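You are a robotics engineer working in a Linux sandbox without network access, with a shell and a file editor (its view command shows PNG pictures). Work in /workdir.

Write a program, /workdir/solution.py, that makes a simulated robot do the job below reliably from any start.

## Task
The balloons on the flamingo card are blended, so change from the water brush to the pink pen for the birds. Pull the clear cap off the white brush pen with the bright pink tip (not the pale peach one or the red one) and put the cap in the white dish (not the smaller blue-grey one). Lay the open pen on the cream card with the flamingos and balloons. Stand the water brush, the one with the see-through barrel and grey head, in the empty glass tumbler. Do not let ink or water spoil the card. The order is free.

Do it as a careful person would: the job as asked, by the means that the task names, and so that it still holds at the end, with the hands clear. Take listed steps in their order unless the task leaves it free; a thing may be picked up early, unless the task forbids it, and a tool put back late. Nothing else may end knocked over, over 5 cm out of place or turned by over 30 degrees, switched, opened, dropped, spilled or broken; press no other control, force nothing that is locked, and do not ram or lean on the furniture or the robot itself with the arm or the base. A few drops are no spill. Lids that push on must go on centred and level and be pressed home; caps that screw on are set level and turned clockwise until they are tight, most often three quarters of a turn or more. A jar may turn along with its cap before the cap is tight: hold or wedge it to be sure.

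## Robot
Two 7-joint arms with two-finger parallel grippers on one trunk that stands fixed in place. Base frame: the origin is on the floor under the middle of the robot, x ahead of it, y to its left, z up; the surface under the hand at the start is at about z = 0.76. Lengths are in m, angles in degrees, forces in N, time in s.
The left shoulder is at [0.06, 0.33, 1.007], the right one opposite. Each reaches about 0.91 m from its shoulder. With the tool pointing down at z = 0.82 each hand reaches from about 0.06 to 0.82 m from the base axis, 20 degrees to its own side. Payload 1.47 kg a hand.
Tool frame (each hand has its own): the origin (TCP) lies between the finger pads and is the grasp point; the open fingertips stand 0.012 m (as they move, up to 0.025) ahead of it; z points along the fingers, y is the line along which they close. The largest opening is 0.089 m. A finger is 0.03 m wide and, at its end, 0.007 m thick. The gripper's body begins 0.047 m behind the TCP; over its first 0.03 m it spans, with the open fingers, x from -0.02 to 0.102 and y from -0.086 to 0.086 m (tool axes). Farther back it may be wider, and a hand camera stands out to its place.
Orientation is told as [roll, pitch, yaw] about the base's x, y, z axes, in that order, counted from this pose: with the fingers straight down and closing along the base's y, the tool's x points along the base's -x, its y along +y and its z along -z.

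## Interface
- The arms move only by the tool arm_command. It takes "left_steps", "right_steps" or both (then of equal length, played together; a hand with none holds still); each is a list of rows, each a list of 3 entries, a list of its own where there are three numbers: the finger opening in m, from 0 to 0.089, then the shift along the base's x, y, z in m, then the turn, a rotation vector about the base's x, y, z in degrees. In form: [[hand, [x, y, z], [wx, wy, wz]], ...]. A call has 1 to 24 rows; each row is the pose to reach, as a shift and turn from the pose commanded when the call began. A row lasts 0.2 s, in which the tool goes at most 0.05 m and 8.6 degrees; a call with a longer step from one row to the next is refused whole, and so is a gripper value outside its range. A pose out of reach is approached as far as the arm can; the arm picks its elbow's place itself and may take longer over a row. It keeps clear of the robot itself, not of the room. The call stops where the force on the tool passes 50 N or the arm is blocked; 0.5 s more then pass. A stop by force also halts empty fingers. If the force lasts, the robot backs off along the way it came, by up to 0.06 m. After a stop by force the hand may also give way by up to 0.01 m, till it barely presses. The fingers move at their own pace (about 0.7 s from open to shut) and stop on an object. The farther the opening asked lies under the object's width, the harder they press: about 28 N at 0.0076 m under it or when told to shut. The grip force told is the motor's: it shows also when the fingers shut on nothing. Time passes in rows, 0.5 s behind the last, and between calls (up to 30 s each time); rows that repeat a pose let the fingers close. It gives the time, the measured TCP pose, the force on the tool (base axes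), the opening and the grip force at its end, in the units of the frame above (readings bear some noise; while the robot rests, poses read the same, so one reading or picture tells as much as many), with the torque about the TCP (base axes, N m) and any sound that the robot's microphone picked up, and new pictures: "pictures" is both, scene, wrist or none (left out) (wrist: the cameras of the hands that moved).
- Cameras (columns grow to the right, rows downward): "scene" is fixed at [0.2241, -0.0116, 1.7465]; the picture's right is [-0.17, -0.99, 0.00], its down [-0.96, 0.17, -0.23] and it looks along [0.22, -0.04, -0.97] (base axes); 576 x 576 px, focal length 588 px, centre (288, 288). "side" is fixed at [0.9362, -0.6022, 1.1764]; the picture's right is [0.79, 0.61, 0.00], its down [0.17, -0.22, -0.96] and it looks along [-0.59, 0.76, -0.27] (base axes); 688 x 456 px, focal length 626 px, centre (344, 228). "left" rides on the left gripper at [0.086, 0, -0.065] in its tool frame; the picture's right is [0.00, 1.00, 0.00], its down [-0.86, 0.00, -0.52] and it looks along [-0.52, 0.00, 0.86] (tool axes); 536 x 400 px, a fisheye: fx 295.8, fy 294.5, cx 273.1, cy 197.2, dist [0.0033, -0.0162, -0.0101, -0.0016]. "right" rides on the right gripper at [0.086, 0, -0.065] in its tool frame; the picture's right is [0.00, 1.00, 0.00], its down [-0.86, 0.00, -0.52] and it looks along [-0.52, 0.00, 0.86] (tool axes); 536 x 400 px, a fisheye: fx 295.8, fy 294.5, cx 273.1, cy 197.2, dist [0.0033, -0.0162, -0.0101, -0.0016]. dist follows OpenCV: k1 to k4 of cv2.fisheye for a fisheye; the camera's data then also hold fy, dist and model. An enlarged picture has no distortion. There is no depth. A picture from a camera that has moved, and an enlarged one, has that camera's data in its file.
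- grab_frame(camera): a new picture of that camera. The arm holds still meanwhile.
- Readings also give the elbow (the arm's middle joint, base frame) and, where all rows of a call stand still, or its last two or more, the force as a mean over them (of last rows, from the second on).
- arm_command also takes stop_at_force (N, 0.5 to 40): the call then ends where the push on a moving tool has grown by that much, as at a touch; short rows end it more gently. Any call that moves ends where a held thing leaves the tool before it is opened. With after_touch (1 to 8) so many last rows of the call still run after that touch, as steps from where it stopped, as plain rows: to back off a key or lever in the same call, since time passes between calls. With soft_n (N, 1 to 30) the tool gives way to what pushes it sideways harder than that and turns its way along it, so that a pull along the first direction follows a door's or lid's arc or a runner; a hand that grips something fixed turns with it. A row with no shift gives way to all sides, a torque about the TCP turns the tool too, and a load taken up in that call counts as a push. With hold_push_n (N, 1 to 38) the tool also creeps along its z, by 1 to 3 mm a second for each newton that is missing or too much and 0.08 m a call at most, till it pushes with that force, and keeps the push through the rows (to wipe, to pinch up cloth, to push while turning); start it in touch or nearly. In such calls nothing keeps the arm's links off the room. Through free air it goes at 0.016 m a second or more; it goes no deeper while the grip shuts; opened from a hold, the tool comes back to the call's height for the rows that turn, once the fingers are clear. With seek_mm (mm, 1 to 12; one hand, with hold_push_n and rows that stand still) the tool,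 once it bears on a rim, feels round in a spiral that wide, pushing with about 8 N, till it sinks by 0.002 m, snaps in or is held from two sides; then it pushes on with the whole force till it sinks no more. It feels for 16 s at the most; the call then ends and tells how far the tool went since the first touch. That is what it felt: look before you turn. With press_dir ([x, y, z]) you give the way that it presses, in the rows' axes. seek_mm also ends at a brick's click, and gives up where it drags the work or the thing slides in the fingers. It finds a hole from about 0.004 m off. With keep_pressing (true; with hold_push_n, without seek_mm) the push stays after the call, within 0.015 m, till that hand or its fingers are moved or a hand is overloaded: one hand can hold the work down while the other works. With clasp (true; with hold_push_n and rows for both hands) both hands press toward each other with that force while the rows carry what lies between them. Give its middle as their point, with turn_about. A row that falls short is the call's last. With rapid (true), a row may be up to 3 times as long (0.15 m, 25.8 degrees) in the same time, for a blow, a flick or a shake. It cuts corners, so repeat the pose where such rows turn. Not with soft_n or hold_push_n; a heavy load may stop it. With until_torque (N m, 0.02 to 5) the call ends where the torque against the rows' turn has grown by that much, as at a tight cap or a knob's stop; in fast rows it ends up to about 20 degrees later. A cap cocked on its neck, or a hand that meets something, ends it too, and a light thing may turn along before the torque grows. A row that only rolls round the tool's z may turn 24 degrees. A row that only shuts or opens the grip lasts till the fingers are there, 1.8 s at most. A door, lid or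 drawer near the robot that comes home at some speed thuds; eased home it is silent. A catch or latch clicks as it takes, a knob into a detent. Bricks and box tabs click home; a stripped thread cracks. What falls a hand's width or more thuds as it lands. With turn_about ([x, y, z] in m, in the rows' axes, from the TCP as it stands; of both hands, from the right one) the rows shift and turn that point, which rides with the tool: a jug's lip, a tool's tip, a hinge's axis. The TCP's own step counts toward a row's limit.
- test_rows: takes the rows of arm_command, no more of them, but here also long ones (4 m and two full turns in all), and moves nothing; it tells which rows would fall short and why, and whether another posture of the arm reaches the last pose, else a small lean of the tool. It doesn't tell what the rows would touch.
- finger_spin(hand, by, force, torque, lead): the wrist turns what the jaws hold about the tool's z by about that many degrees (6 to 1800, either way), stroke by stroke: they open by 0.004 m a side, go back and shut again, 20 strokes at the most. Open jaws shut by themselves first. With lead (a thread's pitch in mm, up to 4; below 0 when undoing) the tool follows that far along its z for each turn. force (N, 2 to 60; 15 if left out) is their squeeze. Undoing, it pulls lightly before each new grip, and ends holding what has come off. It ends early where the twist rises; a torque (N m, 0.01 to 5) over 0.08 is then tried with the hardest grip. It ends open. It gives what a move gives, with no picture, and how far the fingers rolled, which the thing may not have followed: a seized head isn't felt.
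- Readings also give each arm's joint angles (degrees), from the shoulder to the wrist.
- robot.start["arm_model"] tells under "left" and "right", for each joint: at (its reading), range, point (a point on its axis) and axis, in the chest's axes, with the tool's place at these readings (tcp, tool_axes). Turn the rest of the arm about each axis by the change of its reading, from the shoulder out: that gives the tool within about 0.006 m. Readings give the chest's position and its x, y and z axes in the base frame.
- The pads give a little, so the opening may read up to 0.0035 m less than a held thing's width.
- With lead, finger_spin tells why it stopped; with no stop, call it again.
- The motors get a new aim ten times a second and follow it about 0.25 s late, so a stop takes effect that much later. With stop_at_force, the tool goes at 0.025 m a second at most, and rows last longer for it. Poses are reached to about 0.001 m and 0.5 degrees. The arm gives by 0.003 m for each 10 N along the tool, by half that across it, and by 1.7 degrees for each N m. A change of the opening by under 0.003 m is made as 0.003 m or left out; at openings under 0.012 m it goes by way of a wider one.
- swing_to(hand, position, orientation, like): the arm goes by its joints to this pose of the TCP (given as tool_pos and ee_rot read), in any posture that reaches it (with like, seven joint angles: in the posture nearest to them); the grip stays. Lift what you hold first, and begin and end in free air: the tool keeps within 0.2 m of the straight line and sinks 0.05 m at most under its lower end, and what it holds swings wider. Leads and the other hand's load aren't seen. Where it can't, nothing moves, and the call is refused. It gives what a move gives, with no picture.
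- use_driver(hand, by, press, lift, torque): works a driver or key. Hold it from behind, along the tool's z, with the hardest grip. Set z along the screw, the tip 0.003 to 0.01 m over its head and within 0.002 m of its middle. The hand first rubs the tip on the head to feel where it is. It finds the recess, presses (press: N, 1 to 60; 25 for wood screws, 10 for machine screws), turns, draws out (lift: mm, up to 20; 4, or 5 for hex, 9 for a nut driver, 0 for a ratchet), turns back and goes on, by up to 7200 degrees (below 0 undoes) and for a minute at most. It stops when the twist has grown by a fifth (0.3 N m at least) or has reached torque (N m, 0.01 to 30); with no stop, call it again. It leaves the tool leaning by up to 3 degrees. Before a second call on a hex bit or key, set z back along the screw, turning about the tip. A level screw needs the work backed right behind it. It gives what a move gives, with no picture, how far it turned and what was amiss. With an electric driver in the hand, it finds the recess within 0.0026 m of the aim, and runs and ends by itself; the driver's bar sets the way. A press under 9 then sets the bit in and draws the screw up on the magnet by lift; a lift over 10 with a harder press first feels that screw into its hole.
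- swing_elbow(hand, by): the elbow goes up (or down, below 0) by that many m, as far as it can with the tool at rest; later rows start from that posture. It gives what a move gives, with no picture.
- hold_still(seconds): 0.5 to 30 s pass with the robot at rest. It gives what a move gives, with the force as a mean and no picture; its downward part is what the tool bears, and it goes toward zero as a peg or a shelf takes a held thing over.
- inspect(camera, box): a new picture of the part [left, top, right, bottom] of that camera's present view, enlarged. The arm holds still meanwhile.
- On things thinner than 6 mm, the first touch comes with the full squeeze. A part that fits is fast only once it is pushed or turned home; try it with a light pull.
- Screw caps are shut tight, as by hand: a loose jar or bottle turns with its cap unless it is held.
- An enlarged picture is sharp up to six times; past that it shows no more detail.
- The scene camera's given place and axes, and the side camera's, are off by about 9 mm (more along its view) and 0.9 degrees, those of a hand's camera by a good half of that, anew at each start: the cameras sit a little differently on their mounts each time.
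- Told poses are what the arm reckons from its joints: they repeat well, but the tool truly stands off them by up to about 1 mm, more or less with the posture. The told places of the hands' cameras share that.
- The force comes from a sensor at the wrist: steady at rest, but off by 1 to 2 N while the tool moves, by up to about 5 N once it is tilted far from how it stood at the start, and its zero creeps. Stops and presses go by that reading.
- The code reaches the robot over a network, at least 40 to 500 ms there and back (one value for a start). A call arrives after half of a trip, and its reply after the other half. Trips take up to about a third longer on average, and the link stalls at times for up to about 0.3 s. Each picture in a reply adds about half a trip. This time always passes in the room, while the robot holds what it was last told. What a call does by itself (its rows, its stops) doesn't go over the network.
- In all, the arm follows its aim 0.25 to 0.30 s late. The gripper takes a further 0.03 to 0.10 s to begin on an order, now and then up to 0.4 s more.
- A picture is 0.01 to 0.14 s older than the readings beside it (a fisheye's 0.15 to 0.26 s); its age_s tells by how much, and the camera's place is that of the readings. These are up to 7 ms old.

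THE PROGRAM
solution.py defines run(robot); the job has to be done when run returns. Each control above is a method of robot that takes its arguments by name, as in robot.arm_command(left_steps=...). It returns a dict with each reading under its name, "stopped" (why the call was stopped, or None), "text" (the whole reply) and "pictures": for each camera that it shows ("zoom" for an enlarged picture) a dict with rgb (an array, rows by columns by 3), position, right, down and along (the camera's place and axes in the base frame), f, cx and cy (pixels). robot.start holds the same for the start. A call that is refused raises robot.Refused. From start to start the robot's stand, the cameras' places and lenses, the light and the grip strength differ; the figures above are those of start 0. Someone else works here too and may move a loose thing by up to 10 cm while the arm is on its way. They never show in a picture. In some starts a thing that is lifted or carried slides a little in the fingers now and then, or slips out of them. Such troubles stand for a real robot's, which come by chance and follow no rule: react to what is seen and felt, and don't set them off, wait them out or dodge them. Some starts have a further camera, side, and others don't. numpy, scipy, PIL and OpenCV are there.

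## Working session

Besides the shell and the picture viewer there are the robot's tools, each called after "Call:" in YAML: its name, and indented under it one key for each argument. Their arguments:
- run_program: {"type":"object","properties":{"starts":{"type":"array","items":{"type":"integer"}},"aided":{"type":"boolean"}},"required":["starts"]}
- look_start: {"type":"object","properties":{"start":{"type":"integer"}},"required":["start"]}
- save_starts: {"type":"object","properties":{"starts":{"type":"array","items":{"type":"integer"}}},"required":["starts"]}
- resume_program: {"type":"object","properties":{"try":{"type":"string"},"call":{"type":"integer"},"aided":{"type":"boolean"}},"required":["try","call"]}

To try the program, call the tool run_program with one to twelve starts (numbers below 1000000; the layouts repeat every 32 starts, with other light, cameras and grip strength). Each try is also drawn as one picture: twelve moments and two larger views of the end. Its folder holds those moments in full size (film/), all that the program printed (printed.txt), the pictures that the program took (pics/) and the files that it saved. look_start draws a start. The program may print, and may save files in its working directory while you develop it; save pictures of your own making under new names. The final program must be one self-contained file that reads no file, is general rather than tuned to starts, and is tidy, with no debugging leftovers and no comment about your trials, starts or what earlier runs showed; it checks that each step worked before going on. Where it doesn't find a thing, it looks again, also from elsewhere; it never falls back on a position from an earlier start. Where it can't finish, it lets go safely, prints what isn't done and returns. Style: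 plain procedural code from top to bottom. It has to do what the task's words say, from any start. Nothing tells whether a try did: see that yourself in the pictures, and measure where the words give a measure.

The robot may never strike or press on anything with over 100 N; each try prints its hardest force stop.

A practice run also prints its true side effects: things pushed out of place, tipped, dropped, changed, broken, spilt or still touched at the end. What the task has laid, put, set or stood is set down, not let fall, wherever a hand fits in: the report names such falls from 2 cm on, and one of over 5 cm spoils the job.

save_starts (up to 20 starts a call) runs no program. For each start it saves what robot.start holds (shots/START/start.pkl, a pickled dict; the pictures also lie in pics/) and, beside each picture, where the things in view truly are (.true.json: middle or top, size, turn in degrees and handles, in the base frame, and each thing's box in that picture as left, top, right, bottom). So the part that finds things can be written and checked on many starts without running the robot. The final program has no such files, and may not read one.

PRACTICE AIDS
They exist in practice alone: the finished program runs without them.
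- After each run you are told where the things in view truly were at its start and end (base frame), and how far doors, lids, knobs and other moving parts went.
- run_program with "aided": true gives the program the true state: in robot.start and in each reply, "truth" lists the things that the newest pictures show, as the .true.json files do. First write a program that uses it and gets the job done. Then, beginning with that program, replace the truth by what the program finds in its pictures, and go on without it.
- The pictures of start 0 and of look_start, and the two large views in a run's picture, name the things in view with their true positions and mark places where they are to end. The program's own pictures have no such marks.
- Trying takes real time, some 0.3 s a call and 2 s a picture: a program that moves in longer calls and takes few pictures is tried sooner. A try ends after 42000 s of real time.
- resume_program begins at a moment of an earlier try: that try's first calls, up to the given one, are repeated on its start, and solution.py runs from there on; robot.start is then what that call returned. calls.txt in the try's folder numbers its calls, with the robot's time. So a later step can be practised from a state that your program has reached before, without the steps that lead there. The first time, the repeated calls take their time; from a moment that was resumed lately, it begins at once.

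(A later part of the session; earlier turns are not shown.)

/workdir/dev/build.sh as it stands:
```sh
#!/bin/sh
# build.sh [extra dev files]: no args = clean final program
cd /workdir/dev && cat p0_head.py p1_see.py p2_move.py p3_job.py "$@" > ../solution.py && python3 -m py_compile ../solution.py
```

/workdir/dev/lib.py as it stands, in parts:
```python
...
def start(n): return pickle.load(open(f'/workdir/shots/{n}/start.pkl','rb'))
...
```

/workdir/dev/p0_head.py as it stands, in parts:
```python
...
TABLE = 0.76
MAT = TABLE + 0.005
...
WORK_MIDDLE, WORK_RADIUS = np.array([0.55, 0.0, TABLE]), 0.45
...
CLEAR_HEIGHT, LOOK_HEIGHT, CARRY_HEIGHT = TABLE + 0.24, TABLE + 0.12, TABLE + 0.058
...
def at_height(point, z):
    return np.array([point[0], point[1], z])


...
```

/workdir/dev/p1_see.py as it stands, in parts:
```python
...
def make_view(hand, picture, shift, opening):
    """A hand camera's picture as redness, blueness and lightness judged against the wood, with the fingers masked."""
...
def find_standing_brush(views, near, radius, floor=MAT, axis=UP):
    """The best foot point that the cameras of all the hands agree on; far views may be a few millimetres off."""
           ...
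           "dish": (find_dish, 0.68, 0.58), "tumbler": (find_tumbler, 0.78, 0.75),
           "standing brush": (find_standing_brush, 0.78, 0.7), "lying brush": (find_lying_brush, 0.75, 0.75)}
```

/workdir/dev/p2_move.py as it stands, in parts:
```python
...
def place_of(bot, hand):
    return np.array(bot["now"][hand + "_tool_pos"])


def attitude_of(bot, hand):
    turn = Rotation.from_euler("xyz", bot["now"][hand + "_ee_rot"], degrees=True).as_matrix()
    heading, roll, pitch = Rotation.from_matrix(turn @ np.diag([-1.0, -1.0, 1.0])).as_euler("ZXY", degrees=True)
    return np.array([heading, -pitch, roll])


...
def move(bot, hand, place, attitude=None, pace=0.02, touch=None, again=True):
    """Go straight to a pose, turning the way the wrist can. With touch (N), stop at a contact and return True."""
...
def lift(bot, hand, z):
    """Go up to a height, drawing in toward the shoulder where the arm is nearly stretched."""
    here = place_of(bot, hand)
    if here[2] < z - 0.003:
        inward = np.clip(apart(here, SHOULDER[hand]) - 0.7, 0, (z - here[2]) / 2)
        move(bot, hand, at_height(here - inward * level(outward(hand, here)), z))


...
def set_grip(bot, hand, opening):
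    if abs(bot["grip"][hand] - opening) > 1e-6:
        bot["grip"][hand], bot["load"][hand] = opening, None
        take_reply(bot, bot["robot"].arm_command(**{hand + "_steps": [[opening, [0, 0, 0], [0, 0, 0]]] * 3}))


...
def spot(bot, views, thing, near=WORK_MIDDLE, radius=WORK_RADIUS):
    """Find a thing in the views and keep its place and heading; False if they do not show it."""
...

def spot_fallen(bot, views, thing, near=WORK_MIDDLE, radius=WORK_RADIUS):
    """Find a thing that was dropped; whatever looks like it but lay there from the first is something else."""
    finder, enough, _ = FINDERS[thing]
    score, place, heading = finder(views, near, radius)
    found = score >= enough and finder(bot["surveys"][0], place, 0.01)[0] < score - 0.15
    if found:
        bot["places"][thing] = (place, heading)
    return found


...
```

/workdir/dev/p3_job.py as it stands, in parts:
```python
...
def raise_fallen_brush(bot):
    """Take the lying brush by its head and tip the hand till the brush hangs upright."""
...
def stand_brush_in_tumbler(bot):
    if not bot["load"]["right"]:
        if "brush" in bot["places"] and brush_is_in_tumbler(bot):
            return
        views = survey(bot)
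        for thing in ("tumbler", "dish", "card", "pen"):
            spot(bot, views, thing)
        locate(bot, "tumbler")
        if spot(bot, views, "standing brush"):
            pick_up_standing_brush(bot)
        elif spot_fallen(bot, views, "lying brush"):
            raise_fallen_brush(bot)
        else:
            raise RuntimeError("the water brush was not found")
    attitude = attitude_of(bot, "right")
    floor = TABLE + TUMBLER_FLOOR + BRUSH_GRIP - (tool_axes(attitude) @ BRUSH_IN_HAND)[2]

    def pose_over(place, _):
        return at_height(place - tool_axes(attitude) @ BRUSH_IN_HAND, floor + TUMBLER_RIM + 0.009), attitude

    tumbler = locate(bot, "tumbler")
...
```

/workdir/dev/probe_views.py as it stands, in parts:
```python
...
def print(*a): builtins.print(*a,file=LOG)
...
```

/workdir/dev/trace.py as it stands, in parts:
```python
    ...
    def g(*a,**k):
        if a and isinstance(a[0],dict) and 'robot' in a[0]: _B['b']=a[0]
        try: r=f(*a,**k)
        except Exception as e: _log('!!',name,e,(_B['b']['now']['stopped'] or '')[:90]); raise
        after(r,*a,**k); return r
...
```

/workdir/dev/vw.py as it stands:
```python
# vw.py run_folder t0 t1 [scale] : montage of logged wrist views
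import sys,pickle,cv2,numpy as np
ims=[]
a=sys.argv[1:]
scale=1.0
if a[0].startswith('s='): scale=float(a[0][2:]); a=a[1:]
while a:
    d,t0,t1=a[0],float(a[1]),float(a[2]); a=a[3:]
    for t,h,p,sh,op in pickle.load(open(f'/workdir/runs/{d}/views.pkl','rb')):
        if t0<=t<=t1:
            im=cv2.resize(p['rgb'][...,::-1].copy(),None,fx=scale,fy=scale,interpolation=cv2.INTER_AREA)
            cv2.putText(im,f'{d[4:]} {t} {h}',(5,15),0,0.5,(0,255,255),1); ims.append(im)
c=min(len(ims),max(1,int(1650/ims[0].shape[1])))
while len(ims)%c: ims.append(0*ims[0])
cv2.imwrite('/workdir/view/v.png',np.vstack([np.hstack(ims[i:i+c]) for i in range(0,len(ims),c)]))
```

Call:
run_program:
  starts: [113,112,115,117,121]
  aided: true

```text
start 113: the program ran to its end; ended at 181 s after 97 calls; force stops 0; side effects: none; picture: runs/036_start113/film.png
truly, at the start (base frame, m): foxglove brush pen middle [0.384, 0.044, 0.765], turned -90.0 degrees; flamingo card middle [0.719, 0.002, 0.765], its own corners [[0.657, 0.035, 0.765], [0.668, -0.047, 0.765], [0.78, -0.031, 0.765], [0.769, 0.05, 0.765]], 100% lying open; water brush middle [0.615, -0.105, 0.813], turned -90.0 degrees; tumbler middle [0.475, -0.19, 0.806], turned -90.0 degrees; brush head middle [0.615, -0.105, 0.881], turned -90.0 degrees; pen cap middle [0.33, 0.055, 0.766], turned -90.0 degrees; bead dish middle [0.475, 0.21, 0.776], turned -90.0 degrees; blank white card middle [0.617, -0.266, 0.765], its own corners [[0.575, -0.322, 0.765], [0.657, -0.323, 0.765], [0.659, -0.21, 0.765], [0.577, -0.209, 0.765]], 100% lying open
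truly, at the end (base frame, m): foxglove brush pen middle [0.719, 0.001, 0.77], turned -149.0 degrees; flamingo card middle [0.719, 0.002, 0.765], its own corners [[0.657, 0.035, 0.765], [0.668, -0.046, 0.765], [0.78, -0.031, 0.765], [0.769, 0.05, 0.765]], 100% lying open; water brush middle [0.474, -0.19, 0.82], turned -90.0 degrees; tumbler middle [0.475, -0.19, 0.806], turned -90.0 degrees; gift box lid middle [0.635, 0.43, 0.788], turned -94.0 degrees; sponge middle [0.63, -0.425, 0.776]; gift box middle [0.635, 0.43, 0.776], turned -94.0 degrees; brush head middle [0.474, -0.19, 0.888], turned -90.0 degrees; measuring jug middle [0.77, 0.68, 0.832], turned 10.0 degrees; rubber stamp middle [0.755, 0.51, 0.772], turned -86.0 degrees; embossing folder middle [0.771, -0.7, 0.813], turned to -0.0 degrees (shut 0.0, open 104.0); rubber stamp middle [0.755, 0.435, 0.772], turned -91.0 degrees; press bed middle [0.775, -0.7, 0.807], slid to 0.0 (shut 0.0, open 0.235); blue card middle [0.635, 0.285, 0.76], its own corners [[0.576, 0.322, 0.76], [0.581, 0.24, 0.76], [0.694, 0.248, 0.76], [0.689, 0.33, 0.76]], 100% lying open; blank white card middle [0.617, -0.266, 0.765], its own corners [[0.575, -0.322, 0.765], [0.657, -0.323, 0.765], [0.659, -0.21, 0.765], [0.577, -0.209, 0.765]], 100% lying open; bead dish middle [0.475, 0.21, 0.776], turned -90.0 degrees
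truly, parts that move: embossing folder turns from 0 (shut) to 104 (open) degrees: -0 at the start, -0 to -0 on the way, -0 at the end; press bed slides from 0 (shut) to 235 (open) mm: 0 at the start, 0 to 0 on the way, 0 at the end
{'brush': 0.29}

start 112: the program ran to its end; ended at 165 s after 91 calls; force stops 0; side effects: none; picture: runs/036_start112/film.png
truly, at the start (base frame, m): foxglove brush pen middle [0.434, 0.044, 0.765], turned -90.0 degrees; flamingo card middle [0.769, 0.002, 0.765], its own corners [[0.707, 0.035, 0.765], [0.718, -0.047, 0.765], [0.83, -0.031, 0.765], [0.819, 0.05, 0.765]], 100% lying open; water brush middle [0.665, -0.105, 0.813], turned -90.0 degrees; tumbler middle [0.525, -0.19, 0.806], turned -90.0 degrees; pen cap middle [0.38, 0.055, 0.766], turned -90.0 degrees; bead dish middle [0.525, 0.21, 0.776], turned -90.0 degrees; brush head middle [0.665, -0.105, 0.881], turned -90.0 degrees
truly, at the end (base frame, m): foxglove brush pen middle [0.77, 0.002, 0.77], turned -168.0 degrees; flamingo card middle [0.769, 0.002, 0.765], its own corners [[0.707, 0.034, 0.765], [0.719, -0.047, 0.765], [0.831, -0.031, 0.765], [0.819, 0.05, 0.765]], 100% lying open; water brush middle [0.531, -0.203, 0.818], turned 170.0 degrees; tumbler middle [0.525, -0.19, 0.806], turned -90.0 degrees; gift box lid middle [0.685, 0.43, 0.788], turned -94.0 degrees; brush head middle [0.519, -0.231, 0.879], turned 170.0 degrees; sponge middle [0.68, -0.425, 0.776]; gift box middle [0.685, 0.43, 0.776], turned -94.0 degrees; measuring jug middle [0.82, 0.68, 0.832], turned 10.0 degrees; bead dish middle [0.525, 0.21, 0.776], turned -90.0 degrees; pen cap middle [0.522, 0.207, 0.772], turned 140.0 degrees
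{'brush': 0.24}
['the brush slipped out of the right hand']

start 115: the program ran to its end; ended at 356 s after 172 calls; force stops 0; side effects: water brush/cap was dropped, not set down; picture: runs/036_start115/film.png
truly, at the start (base frame, m): foxglove brush pen middle [0.434, 0.094, 0.765], turned -90.0 degrees; flamingo card middle [0.769, 0.052, 0.765], its own corners [[0.707, 0.085, 0.765], [0.718, 0.003, 0.765], [0.83, 0.019, 0.765], [0.819, 0.1, 0.765]], 100% lying open; water brush middle [0.665, -0.055, 0.813], turned -90.0 degrees; tumbler middle [0.525, -0.14, 0.806], turned -90.0 degrees; brush head middle [0.665, -0.055, 0.881], turned -90.0 degrees; pen cap middle [0.38, 0.105, 0.766], turned -90.0 degrees; blank white card middle [0.667, -0.216, 0.765], its own corners [[0.625, -0.272, 0.765], [0.707, -0.273, 0.765], [0.709, -0.16, 0.765], [0.627, -0.159, 0.765]], 100% lying open; bead dish middle [0.525, 0.26, 0.776], turned -90.0 degrees; sponge middle [0.68, -0.375, 0.776]
truly, at the end (base frame, m): foxglove brush pen middle [0.768, 0.056, 0.77], turned 100.0 degrees; flamingo card middle [0.769, 0.052, 0.765], its own corners [[0.707, 0.084, 0.765], [0.718, 0.003, 0.765], [0.83, 0.019, 0.765], [0.819, 0.1, 0.765]], 100% lying open; water brush middle [0.593, -0.097, 0.808], turned -87.0 degrees; tumbler middle [0.525, -0.14, 0.806], turned -90.0 degrees; gift box lid middle [0.685, 0.48, 0.788], turned -94.0 degrees; gift box middle [0.685, 0.48, 0.776], turned -94.0 degrees; sponge middle [0.68, -0.375, 0.776]; bead dish middle [0.525, 0.26, 0.776], turned -90.0 degrees; pen cap middle [0.523, 0.257, 0.772], turned 143.0 degrees; blue card middle [0.685, 0.335, 0.76], its own corners [[0.626, 0.372, 0.76], [0.631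, 0.29, 0.76], [0.744, 0.298, 0.76], [0.739, 0.38, 0.76]], 100% lying open
truly, parts that move: embossing folder turns from 0 (shut) to 104 (open) degrees: -0 at the start, -0 to -0 on the way, -0 at the end; press bed slides from 0 (shut) to 235 (open) mm: 0 at the start, 0 to 0 on the way, 0 at the end
{'brush': 0.19}
Not done: stand brush in tumbler (the lying brush is no longer where it was seen).
['the brush slipped out of the right hand', 'the water brush was not found', 'the water brush was not found', 'the lying brush is no longer where it was seen']

start 117: the program ran to its end; ended at 248 s after 133 calls; force stops 0; side effects: none; picture: runs/036_start117/film.png
truly, at the start (base frame, m): foxglove brush pen middle [0.384, 0.044, 0.765], turned -90.0 degrees; flamingo card middle [0.719, 0.002, 0.765], its own corners [[0.657, 0.035, 0.765], [0.668, -0.047, 0.765], [0.78, -0.031, 0.765], [0.769, 0.05, 0.765]], 100% lying open; water brush middle [0.615, -0.105, 0.813], turned -90.0 degrees; tumbler middle [0.475, -0.19, 0.806], turned -90.0 degrees; brush head middle [0.615, -0.105, 0.881], turned -90.0 degrees; pen cap middle [0.33, 0.055, 0.766], turned -90.0 degrees; blank white card middle [0.617, -0.266, 0.765], its own corners [[0.575, -0.322, 0.765], [0.657, -0.323, 0.765], [0.659, -0.21, 0.765], [0.577, -0.209, 0.765]], 100% lying open; bead dish middle [0.475, 0.21, 0.776], turned -90.0 degrees; sponge middle [0.63, -0.425, 0.776]; pen cap middle [0.636, 0.146, 0.771], turned -105.0 degrees; pen cap middle [0.646, 0.1, 0.771], turned -103.0 degrees; terry cloth middle [0.744, -0.168, 0.772], its own corners [[0.756, -0.073, 0.768], [0.729, -0.219, 0.768], [0.731, -0.302, 0.772], [0.704, -0.091, 0.781]], 52% lying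 open
truly, at the end (base frame, m): foxglove brush pen middle [0.721, 0.001, 0.77], turned -150.0 degrees; flamingo card middle [0.719, 0.002, 0.765], its own corners [[0.657, 0.035, 0.765], [0.668, -0.047, 0.765], [0.781, -0.031, 0.765], [0.769, 0.05, 0.765]], 100% lying open; water brush middle [0.474, -0.19, 0.82], turned -90.0 degrees; tumbler middle [0.475, -0.19, 0.806], turned -90.0 degrees; gift box lid middle [0.635, 0.43, 0.788], turned -94.0 degrees; sponge middle [0.63, -0.425, 0.776]; gift box middle [0.635, 0.43, 0.776], turned -94.0 degrees; brush head middle [0.474, -0.19, 0.888], turned -90.0 degrees; embossing folder middle [0.771, -0.7, 0.813], turned to -0.0 degrees (shut 0.0, open 104.0); rubber stamp middle [0.755, 0.435, 0.772], turned -91.0 degrees; press bed middle [0.775, -0.7, 0.807], slid to 0.0 (shut 0.0, open 0.235); blue card middle [0.635, 0.285, 0.76], its own corners [[0.576, 0.322, 0.76], [0.581, 0.24, 0.76], [0.694, 0.248, 0.76], [0.689, 0.33, 0.76]], 100% lying open; blank white card middle [0.617, -0.266, 0.765], its own corners [[0.575, -0.322, 0.765], [0.657, -0.323, 0.765], [0.659, -0.21, 0.765], [0.577, -0.209, 0.765]], 100% lying open; bead dish middle [0.475, 0.21, 0.776], turned -90.0 degrees; pen cap middle [0.473, 0.207, 0.772], turned 144.0 degrees; ink mixing dish middle [0.755, -0.385, 0.773], turned -90.0 degrees
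truly, parts that move: embossing folder turns from 0 (shut) to 104 (open) degrees: -0 at the start, -0 to -0 on the way, -0 at the end; press bed slides from 0 (shut) to 235 (open) mm: 0 at the start, 0 to 0 on the way, 0 at the end
{'brush': 0.1}
['the brush slipped out of the right hand']

start 121: the program ran to its end; ended at 172 s after 94 calls; force stops 0; side effects: none; picture: runs/036_start121/film.png
truly, at the start (base frame, m): foxglove brush pen middle [0.434, 0.144, 0.765], turned -90.0 degrees; flamingo card middle [0.769, 0.102, 0.765], its own corners [[0.707, 0.135, 0.765], [0.718, 0.053, 0.765], [0.83, 0.069, 0.765], [0.819, 0.15, 0.765]], 100% lying open; water brush middle [0.665, -0.005, 0.813], turned -90.0 degrees; tumbler middle [0.525, -0.09, 0.806], turned -90.0 degrees; pen cap middle [0.38, 0.155, 0.766], turned -90.0 degrees; bead dish middle [0.525, 0.31, 0.776], turned -90.0 degrees; brush head middle [0.665, -0.005, 0.881], turned -90.0 degrees; pen cap middle [0.686, 0.246, 0.771], turned -105.0 degrees; pen cap middle [0.696, 0.2, 0.771], turned -103.0 degrees; pen cap middle [0.703, 0.254, 0.771], turned 72.0 degrees
truly, at the end (base frame, m): foxglove brush pen middle [0.768, 0.105, 0.77], turned 100.0 degrees; flamingo card middle [0.769, 0.102, 0.765], its own corners [[0.707, 0.135, 0.765], [0.718, 0.053, 0.765], [0.83, 0.069, 0.765], [0.819, 0.15, 0.765]], 100% lying open; water brush middle [0.58, -0.055, 0.808], turned -77.0 degrees; tumbler middle [0.525, -0.09, 0.806], turned -90.0 degrees; gift box lid middle [0.685, 0.53, 0.788], turned -94.0 degrees; gift box middle [0.685, 0.53, 0.776], turned -94.0 degrees; bead dish middle [0.526, 0.31, 0.776], turned -90.0 degrees; pen cap middle [0.524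, 0.307, 0.772], turned 145.0 degrees; blue card middle [0.685, 0.385, 0.76], its own corners [[0.626, 0.422, 0.76], [0.631, 0.34, 0.76], [0.744, 0.348, 0.76], [0.739, 0.43, 0.76]], 100% lying open; sponge middle [0.68, -0.325, 0.776]; embossing folder middle [0.821, -0.6, 0.813], turned to -0.0 degrees (shut 0.0, open 104.0); press bed middle [0.825, -0.6, 0.807], slid to 0.0 (shut 0.0, open 0.235)
truly, parts that move: embossing folder turns from 0 (shut) to 104 (open) degrees: -0 at the start, -0 to -0 on the way, -0 at the end; press bed slides from 0 (shut) to 235 (open) mm: 0 at the start, 0 to 0 on the way, 0 at the end
{'brush': 0.2}
['the brush slipped out of the right hand']
```

```bash
cd /workdir
for s in 113 112 115 117 121; do echo $s; grep -E "in_tumbler 1|standing|lying|FORCED|uneven|dish_shape 1" runs/036_start$s/log.txt | cut -c1-120; done; python3 dev/vw.py 036_start115 50 85 036_start121 50 60 036_start112 50 62
```

```text
113
17.8 fit standing 6 0.88 [ 0.613 -0.103  0.765]
40.4 fit standing 1 0.86 [ 0.617 -0.105  0.765]
66.9 fit in_tumbler 1 0.73
157.2 fit dish_shape 1 0.78 [0.474 0.21  0.791] 0.0
173.4 fit dish_shape 1 0.88 [0.475 0.21  0.791] 0.0
175.1 fit uneven 1 0.046
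112
16.6 fit standing 6 0.88 [ 0.665 -0.107  0.765]
39.5 fit standing 1 0.8 [ 0.665 -0.106  0.765]
46.0 ** FORCED DROP brush [ 0.534 -0.18   0.986]
59.0 fit in_tumbler 1 0.79
143.0 fit dish_shape 1 0.83 [0.525 0.211 0.791] 0.0
158.5 fit dish_shape 1 0.94 [0.525 0.211 0.791] 0.0
159.9 fit uneven 1 0.046
115
16.9 fit standing 6 0.89 [ 0.668 -0.056  0.765]
40.1 fit standing 1 0.83 [ 0.665 -0.056  0.765]
46.6 ** FORCED DROP brush [ 0.584 -0.103  0.986]
59.0 fit in_tumbler 1 0.43
63.0 fit in_tumbler 1 0.51
85.3 fit standing 6 0.65 [ 0.597 -0.096  0.765]
85.3 fit lying_brush_shape 6 0.83 [0.679 0.159 0.769] 160.0
85.3 fit lying_brush_shape 6 0.84 [0.679 0.158 0.769] 160.0
123.7 fit in_tumbler 1 0.45
127.6 fit in_tumbler 1 0.5
146.1 fit standing 6 0.73 [ 0.595 -0.096  0.765]
146.1 fit lying_brush_shape 6 0.88 [ 0.821 -0.002  0.769] 25.0
146.1 fit lying_brush_shape 6 0.77 [ 0.819 -0.002  0.769] 25.0
182.6 fit in_tumbler 1 0.48
187.2 fit in_tumbler 1 0.51
206.0 fit standing 6 0.65 [ 0.596 -0.096  0.765]
206.0 fit lying_brush_shape 6 0.84 [ 0.768 -0.269  0.769] 180.0
206.0 fit lying_brush_shape 6 0.54 [ 0.763 -0.269  0.769] 185.0
245.9 fit lying_brush_shape 1 0.64 [ 0.849 -0.271  0.769] 0.0
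245.9 == stand_brush_in_tumbler the lying brush is no longer where it was seen call 113
333.9 fit dish_shape 1 0.82 [0.525 0.26  0.791] 0.0
349.2 fit dish_shape 1 0.92 [0.525 0.26  0.791] 0.0
350.6 fit uneven 1 0.047
117
19.1 fit standing 6 0.88 [ 0.613 -0.104  0.765]
41.8 fit standing 1 0.86 [ 0.614 -0.105  0.765]
46.6 ** FORCED DROP brush [ 0.61  -0.104  0.986]
59.8 fit in_tumbler 1 0.54
64.6 fit in_tumbler 1 0.53
87.0 fit standing 6 0.88 [ 0.615 -0.103  0.765]
108.7 fit standing 1 0.86 [ 0.615 -0.104  0.765]
135.3 fit in_tumbler 1 0.74
224.9 fit dish_shape 1 0.82 [0.475 0.212 0.791] 0.0
240.9 fit dish_shape 1 0.91 [0.475 0.212 0.791] 0.0
242.5 fit uneven 1 0.04
121
16.7 fit standing 6 0.91 [ 0.666 -0.006  0.765]
40.0 fit standing 1 0.82 [ 0.667 -0.005  0.765]
46.6 ** FORCED DROP brush [ 0.569 -0.06   0.986]
58.9 fit in_tumbler 1 0.44
63.6 fit in_tumbler 1 0.55
149.2 fit dish_shape 1 0.83 [0.527 0.31  0.791] 0.0
165.3 fit dish_shape 1 0.93 [0.527 0.31  0.791] 0.0
166.8 fit uneven 1 0.05
```

View /workdir/view/v.png

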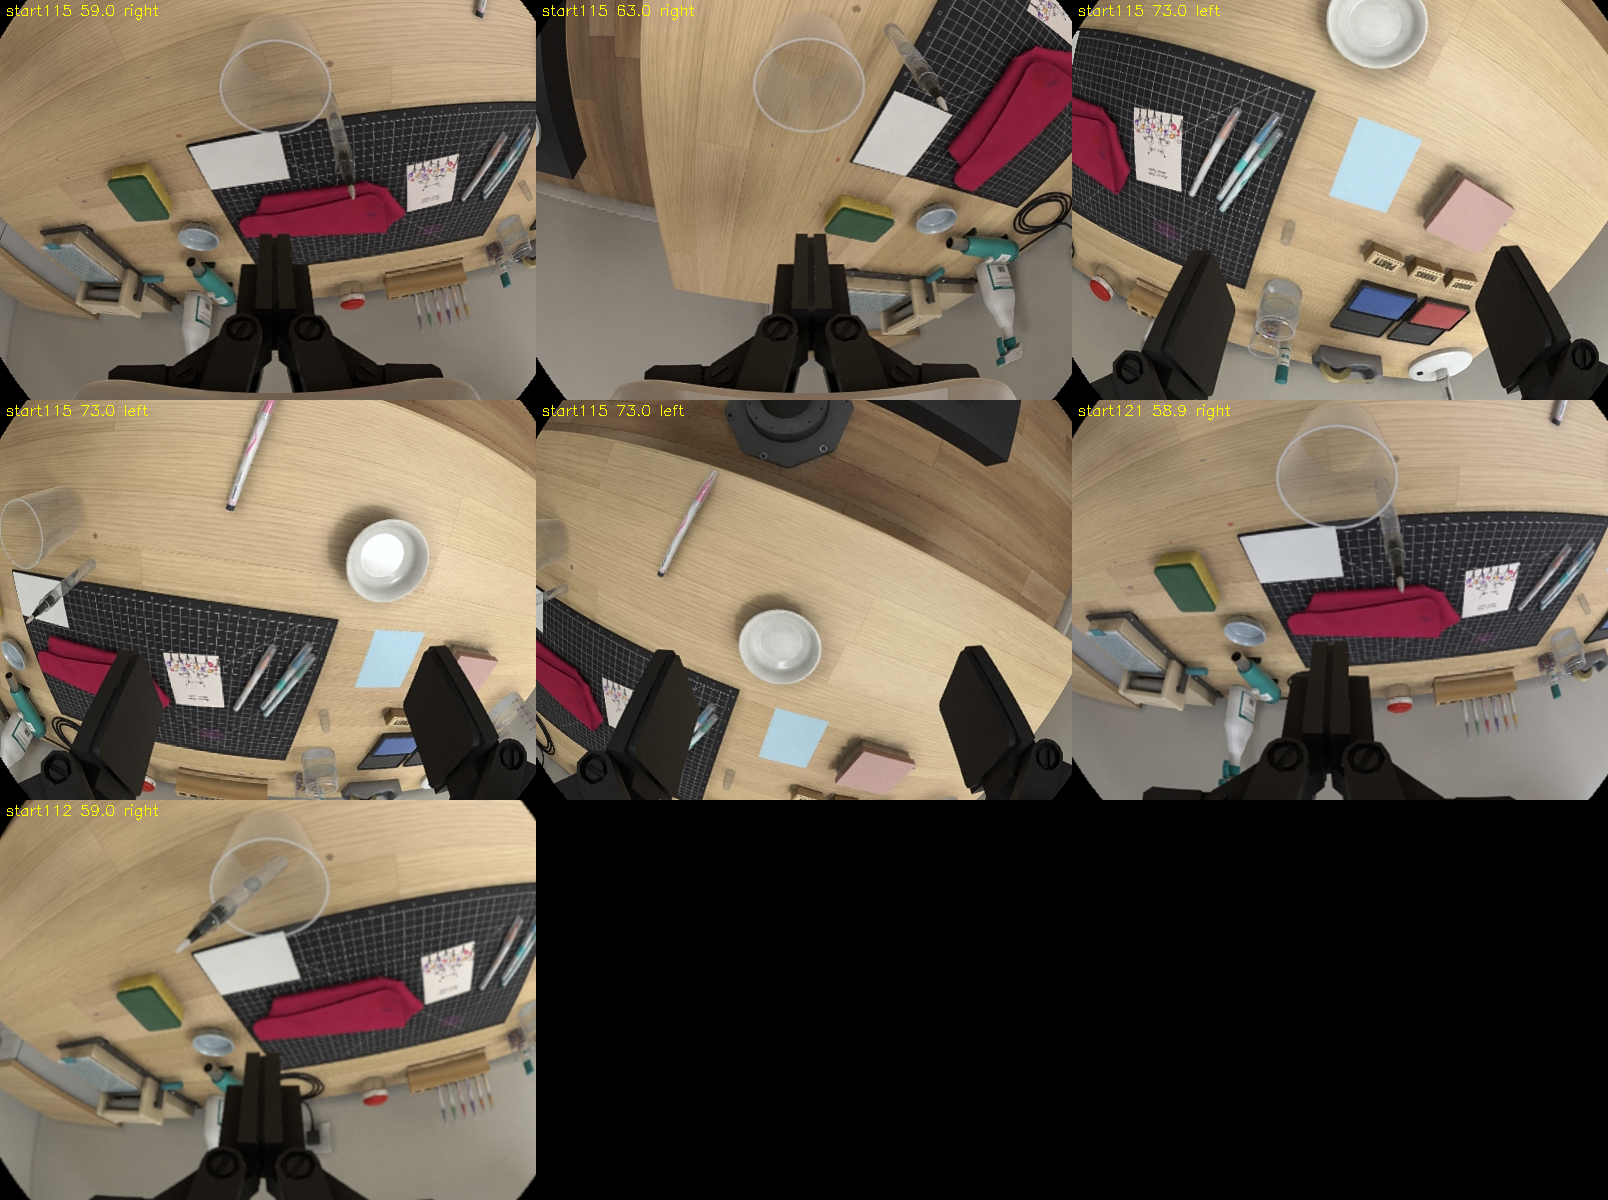

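```bash
cd /workdir; cat > dev/t_brush.py <<'E'
import pickle,numpy as np,cv2,itertools
np.set_printoptions(suppress=True,precision=3)
exec(open('/workdir/dev/p0_head.py').read()+open('/workdir/dev/p1_see.py').read())
def load(d):
    V=pickle.load(open(f'/workdir/runs/{d}/views.pkl','rb'))
    G=[(t,[make_view(*x[1:]) for x in g]) for t,g in itertools.groupby(V,key=lambda x:x[0])]
    S=[g for g in G if len(g[1])==3]
    return [a[1]+b[1] for a,b in zip(S[::2],S[1::2])],{t:v for t,v in G if len(v)==1}
if __name__=='__main__':
    S,C=load('036_start115'); true=np.array([.593,-.097,.76])
    for v in S[1:]:
        for fl in (MAT,TABLE):
            print(fl,find_standing_brush(v,WORK_MIDDLE,WORK_RADIUS,fl)[:2],[round(find_standing_brush([x],true,0.005,fl)[0],2) for x in v])
    for t in (59.0,63.0): print(t,[find_standing_brush(C[t],true,0.13,fl)[:2] for fl in (MAT,TABLE)])
    S,C=load('036_start121'); true=np.array([.58,-.055,.76])
    for t in (58.9,63.6): print(t,[find_standing_brush(C[t],true,0.13,fl)[:2] for fl in (MAT,TABLE)])
    print([find_standing_brush(S[0],WORK_MIDDLE,WORK_RADIUS,fl)[:2] for fl in (MAT,TABLE)])
E
python3 dev/t_brush.py
```

```text
0.765 (0.64722260660294, array([ 0.597, -0.096,  0.765])) [0.3, 0.86, 0.3, 0.38, 0.63, 0.71]
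0.76 (0.6733109462314064, array([ 0.598, -0.099,  0.76 ])) [0.3, 0.86, 0.3, 0.37, 0.59, 0.71]
0.765 (0.7257279135412223, array([ 0.595, -0.096,  0.765])) [0.87, 0.85, 0.84, 0.46, 0.77, 0.3]
0.76 (0.7331108477282512, array([ 0.597, -0.097,  0.76 ])) [0.87, 0.85, 0.83, 0.47, 0.77, 0.3]
0.765 (0.6534397688763358, array([ 0.596, -0.096,  0.765])) [0.3, 0.86, 0.3, 0.34, 0.61, 0.71]
0.76 (0.6719139908489321, array([ 0.598, -0.099,  0.76 ])) [0.3, 0.86, 0.3, 0.36, 0.62, 0.71]
59.0 [(0.7947159513574162, array([ 0.59 , -0.098,  0.765])), (0.8100863584825945, array([ 0.594, -0.097,  0.76 ]))]
63.0 [(0.7372294095859369, array([ 0.591, -0.096,  0.765])), (0.7582489799860356, array([ 0.594, -0.098,  0.76 ]))]
58.9 [(0.6848218694836953, array([ 0.7  , -0.045,  0.765])), (0.6987732643266829, array([ 0.581, -0.055,  0.76 ]))]
63.6 [(0.7323063896160948, array([ 0.579, -0.054,  0.765])), (0.7429604022757232, array([ 0.583, -0.056,  0.76 ]))]
[(0.9100076284289337, array([ 0.666, -0.006,  0.765])), (0.9063095373512161, array([ 0.669, -0.006,  0.76 ]))]
```

```bash
cd /workdir
cat > dev/x_topple.py <<'E'


# ---- DEV: topple the brush once, then only do the brush step
_pus=pick_up_standing_brush; _ONCE=[]
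def pick_up_standing_brush(bot):
    _pus(bot)
    if _ONCE: return
    _ONCE.append(1)
    rng=np.random.default_rng(int(bot['robot'].start['pictures']['left']['rgb'].sum()))
    here=place_of(bot,'right'); att=attitude_of(bot,'right'); tum=bot['places']['tumbler'][0]
    p=here+rng.uniform(0,0.5)*(tum-here); a=rng.uniform(0,6.28)
    att=att+[0,14*np.cos(a),14*np.sin(a)]
    move(bot,'right',at_height(p,here[2]),att); move(bot,'right',at_height(p,MAT+0.135),att)
    set_grip(bot,'right',0.089); lift(bot,'right',CLEAR_HEIGHT)
    raise RuntimeError('toppled')
def pull_cap_off(bot): pass
E
sed -i 's/"standing brush": (find_standing_brush, 0.78, 0.7)/"standing brush": (find_standing_brush, 0.62, 0.7)/' dev/p1_see.py
python3 - <<'E'
s=open('/workdir/dev/p3_job.py').read()
s=s.replace('> 0.55:','> 0.61:')
s=s.replace('''        if spot(bot, views, "standing brush"):
            pick_up_standing_brush(bot)
        elif spot_fallen(bot, views, "lying brush"):
            raise_fallen_brush(bot)
''','''        if "brush" in bot["places"] and spot_fallen(bot, views, "lying brush", bot["places"]["brush"][0], 0.25):
            raise_fallen_brush(bot)
        elif spot(bot, views, "standing brush"):
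            pick_up_standing_brush(bot)
''')
open('/workdir/dev/p3_job.py','w').write(s)
m=open('/workdir/dev/p2_move.py').read()
m=m.replace('def spot_fallen(bot, views, thing, near=WORK_MIDDLE, radius=WORK_RADIUS)','def spot_fallen(bot, views, thing, near, radius)')
open('/workdir/dev/p2_move.py','w').write(m)
E
dev/build.sh trace.py x_topple.py
```

```text
(no output)
```

Call:
run_program:
  starts: [113,112,115,117,121,101]
  aided: true

```text
start 113: the program ran to its end; ended at 167 s after 82 calls; force stops 0; side effects: water brush/cap was dropped, not set down; picture: runs/037_start113/film.png
truly, at the start (base frame, m): foxglove brush pen middle [0.384, 0.044, 0.765], turned -90.0 degrees; flamingo card middle [0.719, 0.002, 0.765], its own corners [[0.657, 0.035, 0.765], [0.668, -0.047, 0.765], [0.78, -0.031, 0.765], [0.769, 0.05, 0.765]], 100% lying open; water brush middle [0.615, -0.105, 0.813], turned -90.0 degrees; tumbler middle [0.475, -0.19, 0.806], turned -90.0 degrees; brush head middle [0.615, -0.105, 0.881], turned -90.0 degrees; pen cap middle [0.33, 0.055, 0.766], turned -90.0 degrees; bead dish middle [0.475, 0.21, 0.776], turned -90.0 degrees; blank white card middle [0.617, -0.266, 0.765], its own corners [[0.575, -0.322, 0.765], [0.657, -0.323, 0.765], [0.659, -0.21, 0.765], [0.577, -0.209, 0.765]], 100% lying open
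truly, at the end (base frame, m): foxglove brush pen middle [0.384, 0.044, 0.765], turned -90.0 degrees; flamingo card middle [0.719, 0.002, 0.765], its own corners [[0.657, 0.035, 0.765], [0.668, -0.047, 0.765], [0.78, -0.031, 0.765], [0.769, 0.05, 0.765]], 100% lying open; water brush middle [0.477, -0.191, 0.82], turned 60.0 degrees; tumbler middle [0.475, -0.19, 0.806], turned -90.0 degrees; gift box lid middle [0.635, 0.43, 0.788], turned -94.0 degrees; sponge middle [0.63, -0.425, 0.776]; gift box middle [0.635, 0.43, 0.776], turned -94.0 degrees; brush head middle [0.477, -0.191, 0.888], turned 60.0 degrees; measuring jug middle [0.77, 0.68, 0.832], turned 10.0 degrees; rubber stamp middle [0.755, 0.51, 0.772], turned -86.0 degrees; embossing folder middle [0.771, -0.7, 0.813], turned to -0.0 degrees (shut 0.0, open 104.0); rubber stamp middle [0.755, 0.435, 0.772], turned -91.0 degrees; press bed middle [0.775, -0.7, 0.807], slid to 0.0 (shut 0.0, open 0.235); blue card middle [0.635, 0.285, 0.76], its own corners [[0.576, 0.322, 0.76], [0.581, 0.24, 0.76], [0.694, 0.248, 0.76], [0.689, 0.33, 0.76]], 100% lying open; blank white card middle [0.617, -0.266, 0.765], its own corners [[0.575, -0.322, 0.765], [0.657, -0.323, 0.765], [0.659, -0.21, 0.765], [0.577, -0.209, 0.765]], 100% lying open; bead dish middle [0.475, 0.21, 0.776], turned -90.0 degrees
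truly, parts that move: embossing folder turns from 0 (shut) to 104 (open) degrees: -0 at the start, -0 to -0 on the way, -0 at the end; press bed slides from 0 (shut) to 235 (open) mm: 0 at the start, 0 to 0 on the way, 0 at the end
Not done: lay pen on card (the cap is still on).
Not done: put cap in dish (the cap is still on).
['toppled']

start 112: the program ran to its end; ended at 163 s after 82 calls; force stops 0; side effects: water brush/cap was dropped, not set down; picture: runs/037_start112/film.png
truly, at the start (base frame, m): foxglove brush pen middle [0.434, 0.044, 0.765], turned -90.0 degrees; flamingo card middle [0.769, 0.002, 0.765], its own corners [[0.707, 0.035, 0.765], [0.718, -0.047, 0.765], [0.83, -0.031, 0.765], [0.819, 0.05, 0.765]], 100% lying open; water brush middle [0.665, -0.105, 0.813], turned -90.0 degrees; tumbler middle [0.525, -0.19, 0.806], turned -90.0 degrees; pen cap middle [0.38, 0.055, 0.766], turned -90.0 degrees; bead dish middle [0.525, 0.21, 0.776], turned -90.0 degrees; brush head middle [0.665, -0.105, 0.881], turned -90.0 degrees
truly, at the end (base frame, m): foxglove brush pen middle [0.434, 0.044, 0.765], turned -90.0 degrees; flamingo card middle [0.769, 0.002, 0.765], its own corners [[0.707, 0.035, 0.765], [0.718, -0.047, 0.765], [0.83, -0.031, 0.765], [0.819, 0.05, 0.765]], 100% lying open; water brush middle [0.524, -0.191, 0.82], turned 175.0 degrees; tumbler middle [0.525, -0.19, 0.806], turned -90.0 degrees; gift box lid middle [0.685, 0.43, 0.788], turned -94.0 degrees; sponge middle [0.68, -0.425, 0.776]; gift box middle [0.685, 0.43, 0.776], turned -94.0 degrees; brush head middle [0.524, -0.191, 0.888], turned 175.0 degrees; measuring jug middle [0.82, 0.68, 0.832], turned 10.0 degrees; bead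 dish middle [0.525, 0.21, 0.776], turned -90.0 degrees
Not done: lay pen on card (the cap is still on).
Not done: put cap in dish (the cap is still on).
['toppled']

start 115: the program ran to its end; ended at 304 s after 142 calls; force stops 1, the hardest at 61 N; side effects: none; picture: runs/037_start115/film.png
truly, at the start (base frame, m): foxglove brush pen middle [0.434, 0.094, 0.765], turned -90.0 degrees; flamingo card middle [0.769, 0.052, 0.765], its own corners [[0.707, 0.085, 0.765], [0.718, 0.003, 0.765], [0.83, 0.019, 0.765], [0.819, 0.1, 0.765]], 100% lying open; water brush middle [0.665, -0.055, 0.813], turned -90.0 degrees; tumbler middle [0.525, -0.14, 0.806], turned -90.0 degrees; brush head middle [0.665, -0.055, 0.881], turned -90.0 degrees; pen cap middle [0.38, 0.105, 0.766], turned -90.0 degrees; blank white card middle [0.667, -0.216, 0.765], its own corners [[0.625, -0.272, 0.765], [0.707, -0.273, 0.765], [0.709, -0.16, 0.765], [0.627, -0.159, 0.765]], 100% lying open; bead dish middle [0.525, 0.26, 0.776], turned -90.0 degrees; sponge middle [0.68, -0.375, 0.776]
truly, at the end (base frame, m): foxglove brush pen middle [0.434, 0.094, 0.765], turned -90.0 degrees; flamingo card middle [0.769, 0.052, 0.765], its own corners [[0.707, 0.085, 0.765], [0.718, 0.003, 0.765], [0.83, 0.019, 0.765], [0.819, 0.1, 0.765]], 100% lying open; water brush middle [0.607, -0.092, 0.767], turned 169.0 degrees; tumbler middle [0.537, -0.143, 0.806], turned -87.0 degrees; gift box lid middle [0.685, 0.48, 0.788], turned -94.0 degrees; gift box middle [0.685, 0.48, 0.776], turned -94.0 degrees; sponge middle [0.68, -0.375, 0.776]; bead dish middle [0.525, 0.26, 0.776], turned -90.0 degrees; blue card middle [0.685, 0.335, 0.76], its own corners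 [[0.626, 0.372, 0.76], [0.631, 0.29, 0.76], [0.744, 0.298, 0.76], [0.739, 0.38, 0.76]], 100% lying open
Not done: stand brush in tumbler (something keeps the fingers from the brush).
Not done: lay pen on card (the cap is still on).
Not done: put cap in dish (the cap is still on).
['toppled', 'the right arm was stopped', 'something keeps the fingers from the brush', 'something keeps the fingers from the brush']

start 117: the program ran to its end; ended at 285 s after 139 calls; force stops 0; side effects: none; picture: runs/037_start117/film.png
truly, at the start (base frame, m): foxglove brush pen middle [0.384, 0.044, 0.765], turned -90.0 degrees; flamingo card middle [0.719, 0.002, 0.765], its own corners [[0.657, 0.035, 0.765], [0.668, -0.047, 0.765], [0.78, -0.031, 0.765], [0.769, 0.05, 0.765]], 100% lying open; water brush middle [0.615, -0.105, 0.813], turned -90.0 degrees; tumbler middle [0.475, -0.19, 0.806], turned -90.0 degrees; brush head middle [0.615, -0.105, 0.881], turned -90.0 degrees; pen cap middle [0.33, 0.055, 0.766], turned -90.0 degrees; blank white card middle [0.617, -0.266, 0.765], its own corners [[0.575, -0.322, 0.765], [0.657, -0.323, 0.765], [0.659, -0.21, 0.765], [0.577, -0.209, 0.765]], 100% lying open; bead dish middle [0.475, 0.21, 0.776], turned -90.0 degrees; sponge middle [0.63, -0.425, 0.776]; pen cap middle [0.636, 0.146, 0.771], turned -105.0 degrees; pen cap middle [0.646, 0.1, 0.771], turned -103.0 degrees; terry cloth middle [0.744, -0.168, 0.772], its own corners [[0.756, -0.073, 0.768], [0.729, -0.219, 0.768], [0.731, -0.302, 0.772], [0.704, -0.091, 0.781]], 52% lying open
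truly, at the end (base frame, m): foxglove brush pen middle [0.384, 0.044, 0.765], turned -90.0 degrees; flamingo card middle [0.719, 0.002, 0.765], its own corners [[0.657, 0.035, 0.765], [0.668, -0.047, 0.765], [0.78, -0.031, 0.765], [0.769, 0.05, 0.765]], 100% lying open; water brush middle [0.564, -0.123, 0.771], turned -78.0 degrees; tumbler middle [0.475, -0.19, 0.806], turned -90.0 degrees; gift box lid middle [0.635, 0.43, 0.788], turned -94.0 degrees; sponge middle [0.63, -0.425, 0.776]; gift box middle [0.635, 0.43, 0.776], turned -94.0 degrees; measuring jug middle [0.77, 0.68, 0.832], turned 10.0 degrees; rubber stamp middle [0.755, 0.51, 0.772], turned -86.0 degrees; embossing folder middle [0.771, -0.7, 0.813], turned to -0.0 degrees (shut 0.0, open 104.0); rubber stamp middle [0.755, 0.435, 0.772], turned -91.0 degrees; press bed middle [0.775, -0.7, 0.807], slid to 0.0 (shut 0.0, open 0.235); blue card middle [0.635, 0.285, 0.76], its own corners [[0.576, 0.322, 0.76], [0.581, 0.24, 0.76], [0.694, 0.248, 0.76], [0.689, 0.33, 0.76]], 100% lying open; blank white card middle [0.617, -0.266, 0.765], its own corners [[0.575, -0.322, 0.765], [0.657, -0.323, 0.765], [0.659, -0.21, 0.765], [0.577, -0.209, 0.765]], 100% lying open; bead dish middle [0.475, 0.21, 0.776], turned -90.0 degrees; ink mixing dish middle [0.755, -0.385, 0.773], turned -90.0 degrees
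truly, parts that move: embossing folder turns from 0 (shut) to 104 (open) degrees: -0 at the start, -0 to -0 on the way, -0 at the end; press bed slides from 0 (shut) to 235 (open) mm: 0 at the start, 0 to 0 on the way, 0 at the end
Not done: stand brush in tumbler (something keeps the fingers from the brush).
Not done: lay pen on card (the cap is still on).
Not done: put cap in dish (the cap is still on).
['toppled', 'something keeps the fingers from the brush', 'something keeps the fingers from the brush', 'something keeps the fingers from the brush']

start 121: the program ran to its end; ended at 182 s after 89 calls; force stops 0; side effects: none; picture: runs/037_start121/film.png
truly, at the start (base frame, m): foxglove brush pen middle [0.434, 0.144, 0.765], turned -90.0 degrees; flamingo card middle [0.769, 0.102, 0.765], its own corners [[0.707, 0.135, 0.765], [0.718, 0.053, 0.765], [0.83, 0.069, 0.765], [0.819, 0.15, 0.765]], 100% lying open; water brush middle [0.665, -0.005, 0.813], turned -90.0 degrees; tumbler middle [0.525, -0.09, 0.806], turned -90.0 degrees; pen cap middle [0.38, 0.155, 0.766], turned -90.0 degrees; bead dish middle [0.525, 0.31, 0.776], turned -90.0 degrees; brush head middle [0.665, -0.005, 0.881], turned -90.0 degrees; pen cap middle [0.686, 0.246, 0.771], turned -105.0 degrees; pen cap middle [0.696, 0.2, 0.771], turned -103.0 degrees; pen cap middle [0.703, 0.254, 0.771], turned 72.0 degrees
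truly, at the end (base frame, m): foxglove brush pen middle [0.434, 0.144, 0.765], turned -90.0 degrees; flamingo card middle [0.769, 0.102, 0.765], its own corners [[0.707, 0.135, 0.765], [0.718, 0.053, 0.765], [0.83, 0.069, 0.765], [0.819, 0.15, 0.765]], 100% lying open; water brush middle [0.525, -0.074, 0.818], turned -161.0 degrees; tumbler middle [0.525, -0.09, 0.806], turned -90.0 degrees; gift box lid middle [0.685, 0.53, 0.788], turned -94.0 degrees; gift box middle [0.685, 0.53, 0.776], turned -94.0 degrees; bead dish middle [0.525, 0.31, 0.776], turned -90.0 degrees; blue card middle [0.685, 0.385, 0.76], its own corners [[0.626, 0.422, 0.76], [0.631, 0.34, 0.76], [0.744, 0.348, 0.76], [0.739, 0.43, 0.76]], 100% lying open; sponge middle [0.68, -0.325, 0.776]; embossing folder middle [0.821, -0.6, 0.813], turned to -0.0 degrees (shut 0.0, open 104.0)
truly, parts that move: embossing folder turns from 0 (shut) to 104 (open) degrees: -0 at the start, -0 to -0 on the way, -0 at the end; heat tool switch slides from 0 (shut) to 8 (open) mm: 0 at the start, 0 to 0 on the way, 0 at the end
Not done: lay pen on card (the cap is still on).
Not done: put cap in dish (the cap is still on).
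['toppled']

start 101: the program ran to its end; ended at 169 s after 82 calls; force stops 0; side effects: none; picture: runs/037_start101/film.png
truly, at the start (base frame, m): foxglove brush pen middle [0.384, 0.094, 0.765], turned -90.0 degrees; flamingo card middle [0.719, 0.052, 0.765], its own corners [[0.657, 0.085, 0.765], [0.668, 0.003, 0.765], [0.78, 0.019, 0.765], [0.769, 0.1, 0.765]], 100% lying open; water brush middle [0.615, -0.055, 0.813], turned -90.0 degrees; tumbler middle [0.475, -0.14, 0.806], turned -90.0 degrees; pen cap middle [0.33, 0.105, 0.766], turned -90.0 degrees; brush head middle [0.615, -0.055, 0.881], turned -90.0 degrees; bead dish middle [0.475, 0.26, 0.776], turned -90.0 degrees; blank white card middle [0.617, -0.216, 0.765], its own corners [[0.575, -0.272, 0.765], [0.657, -0.273, 0.765], [0.659, -0.16, 0.765], [0.577, -0.159, 0.765]], 100% lying open; pen cap middle [0.636, 0.196, 0.771], turned -105.0 degrees; pen cap middle [0.646, 0.15, 0.771], turned -103.0 degrees; pen cap middle [0.653, 0.204, 0.771], turned 72.0 degrees
truly, at the end (base frame, m): foxglove brush pen middle [0.384, 0.094, 0.765], turned -90.0 degrees; flamingo card middle [0.719, 0.052, 0.765], its own corners [[0.657, 0.085, 0.765], [0.668, 0.003, 0.765], [0.78, 0.019, 0.765], [0.769, 0.1, 0.765]], 100% lying open; water brush middle [0.475, -0.142, 0.82], turned 65.0 degrees; tumbler middle [0.475, -0.14, 0.806], turned -90.0 degrees; gift box lid middle [0.635, 0.48, 0.788], turned -94.0 degrees; gift box middle [0.635, 0.48, 0.776], turned -94.0 degrees; sponge middle [0.63, -0.375, 0.776]; bead dish middle [0.475, 0.26, 0.776], turned -90.0 degrees; blue card middle [0.635, 0.335, 0.76], its own corners [[0.576, 0.372, 0.76], [0.581,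 0.29, 0.76], [0.694, 0.298, 0.76], [0.689, 0.38, 0.76]], 100% lying open; embossing folder middle [0.771, -0.65, 0.813], turned to -0.0 degrees (shut 0.0, open 104.0); rubber stamp middle [0.755, 0.56, 0.772], turned -86.0 degrees; rubber stamp middle [0.755, 0.485, 0.772], turned -91.0 degrees; press bed middle [0.775, -0.65, 0.807], slid to 0.0 (shut 0.0, open 0.235); measuring jug middle [0.77, 0.73, 0.832], turned 10.0 degrees; rubber stamp middle [0.755, 0.41, 0.772], turned -96.0 degrees; brush head middle [0.475, -0.142, 0.888], turned 65.0 degrees
truly, parts that move: embossing folder turns from 0 (shut) to 104 (open) degrees: -0 at the start, -0 to -0 on the way, -0 at the end; press bed slides from 0 (shut) to 235 (open) mm: 0 at the start, 0 to 0 on the way, 0 at the end; heat tool switch slides from 0 (shut) to 8 (open) mm: 0 at the start, 0 to 0 on the way, 0 at the end
Not done: lay pen on card (the cap is still on).
Not done: put cap in dish (the cap is still on).
['toppled']
```

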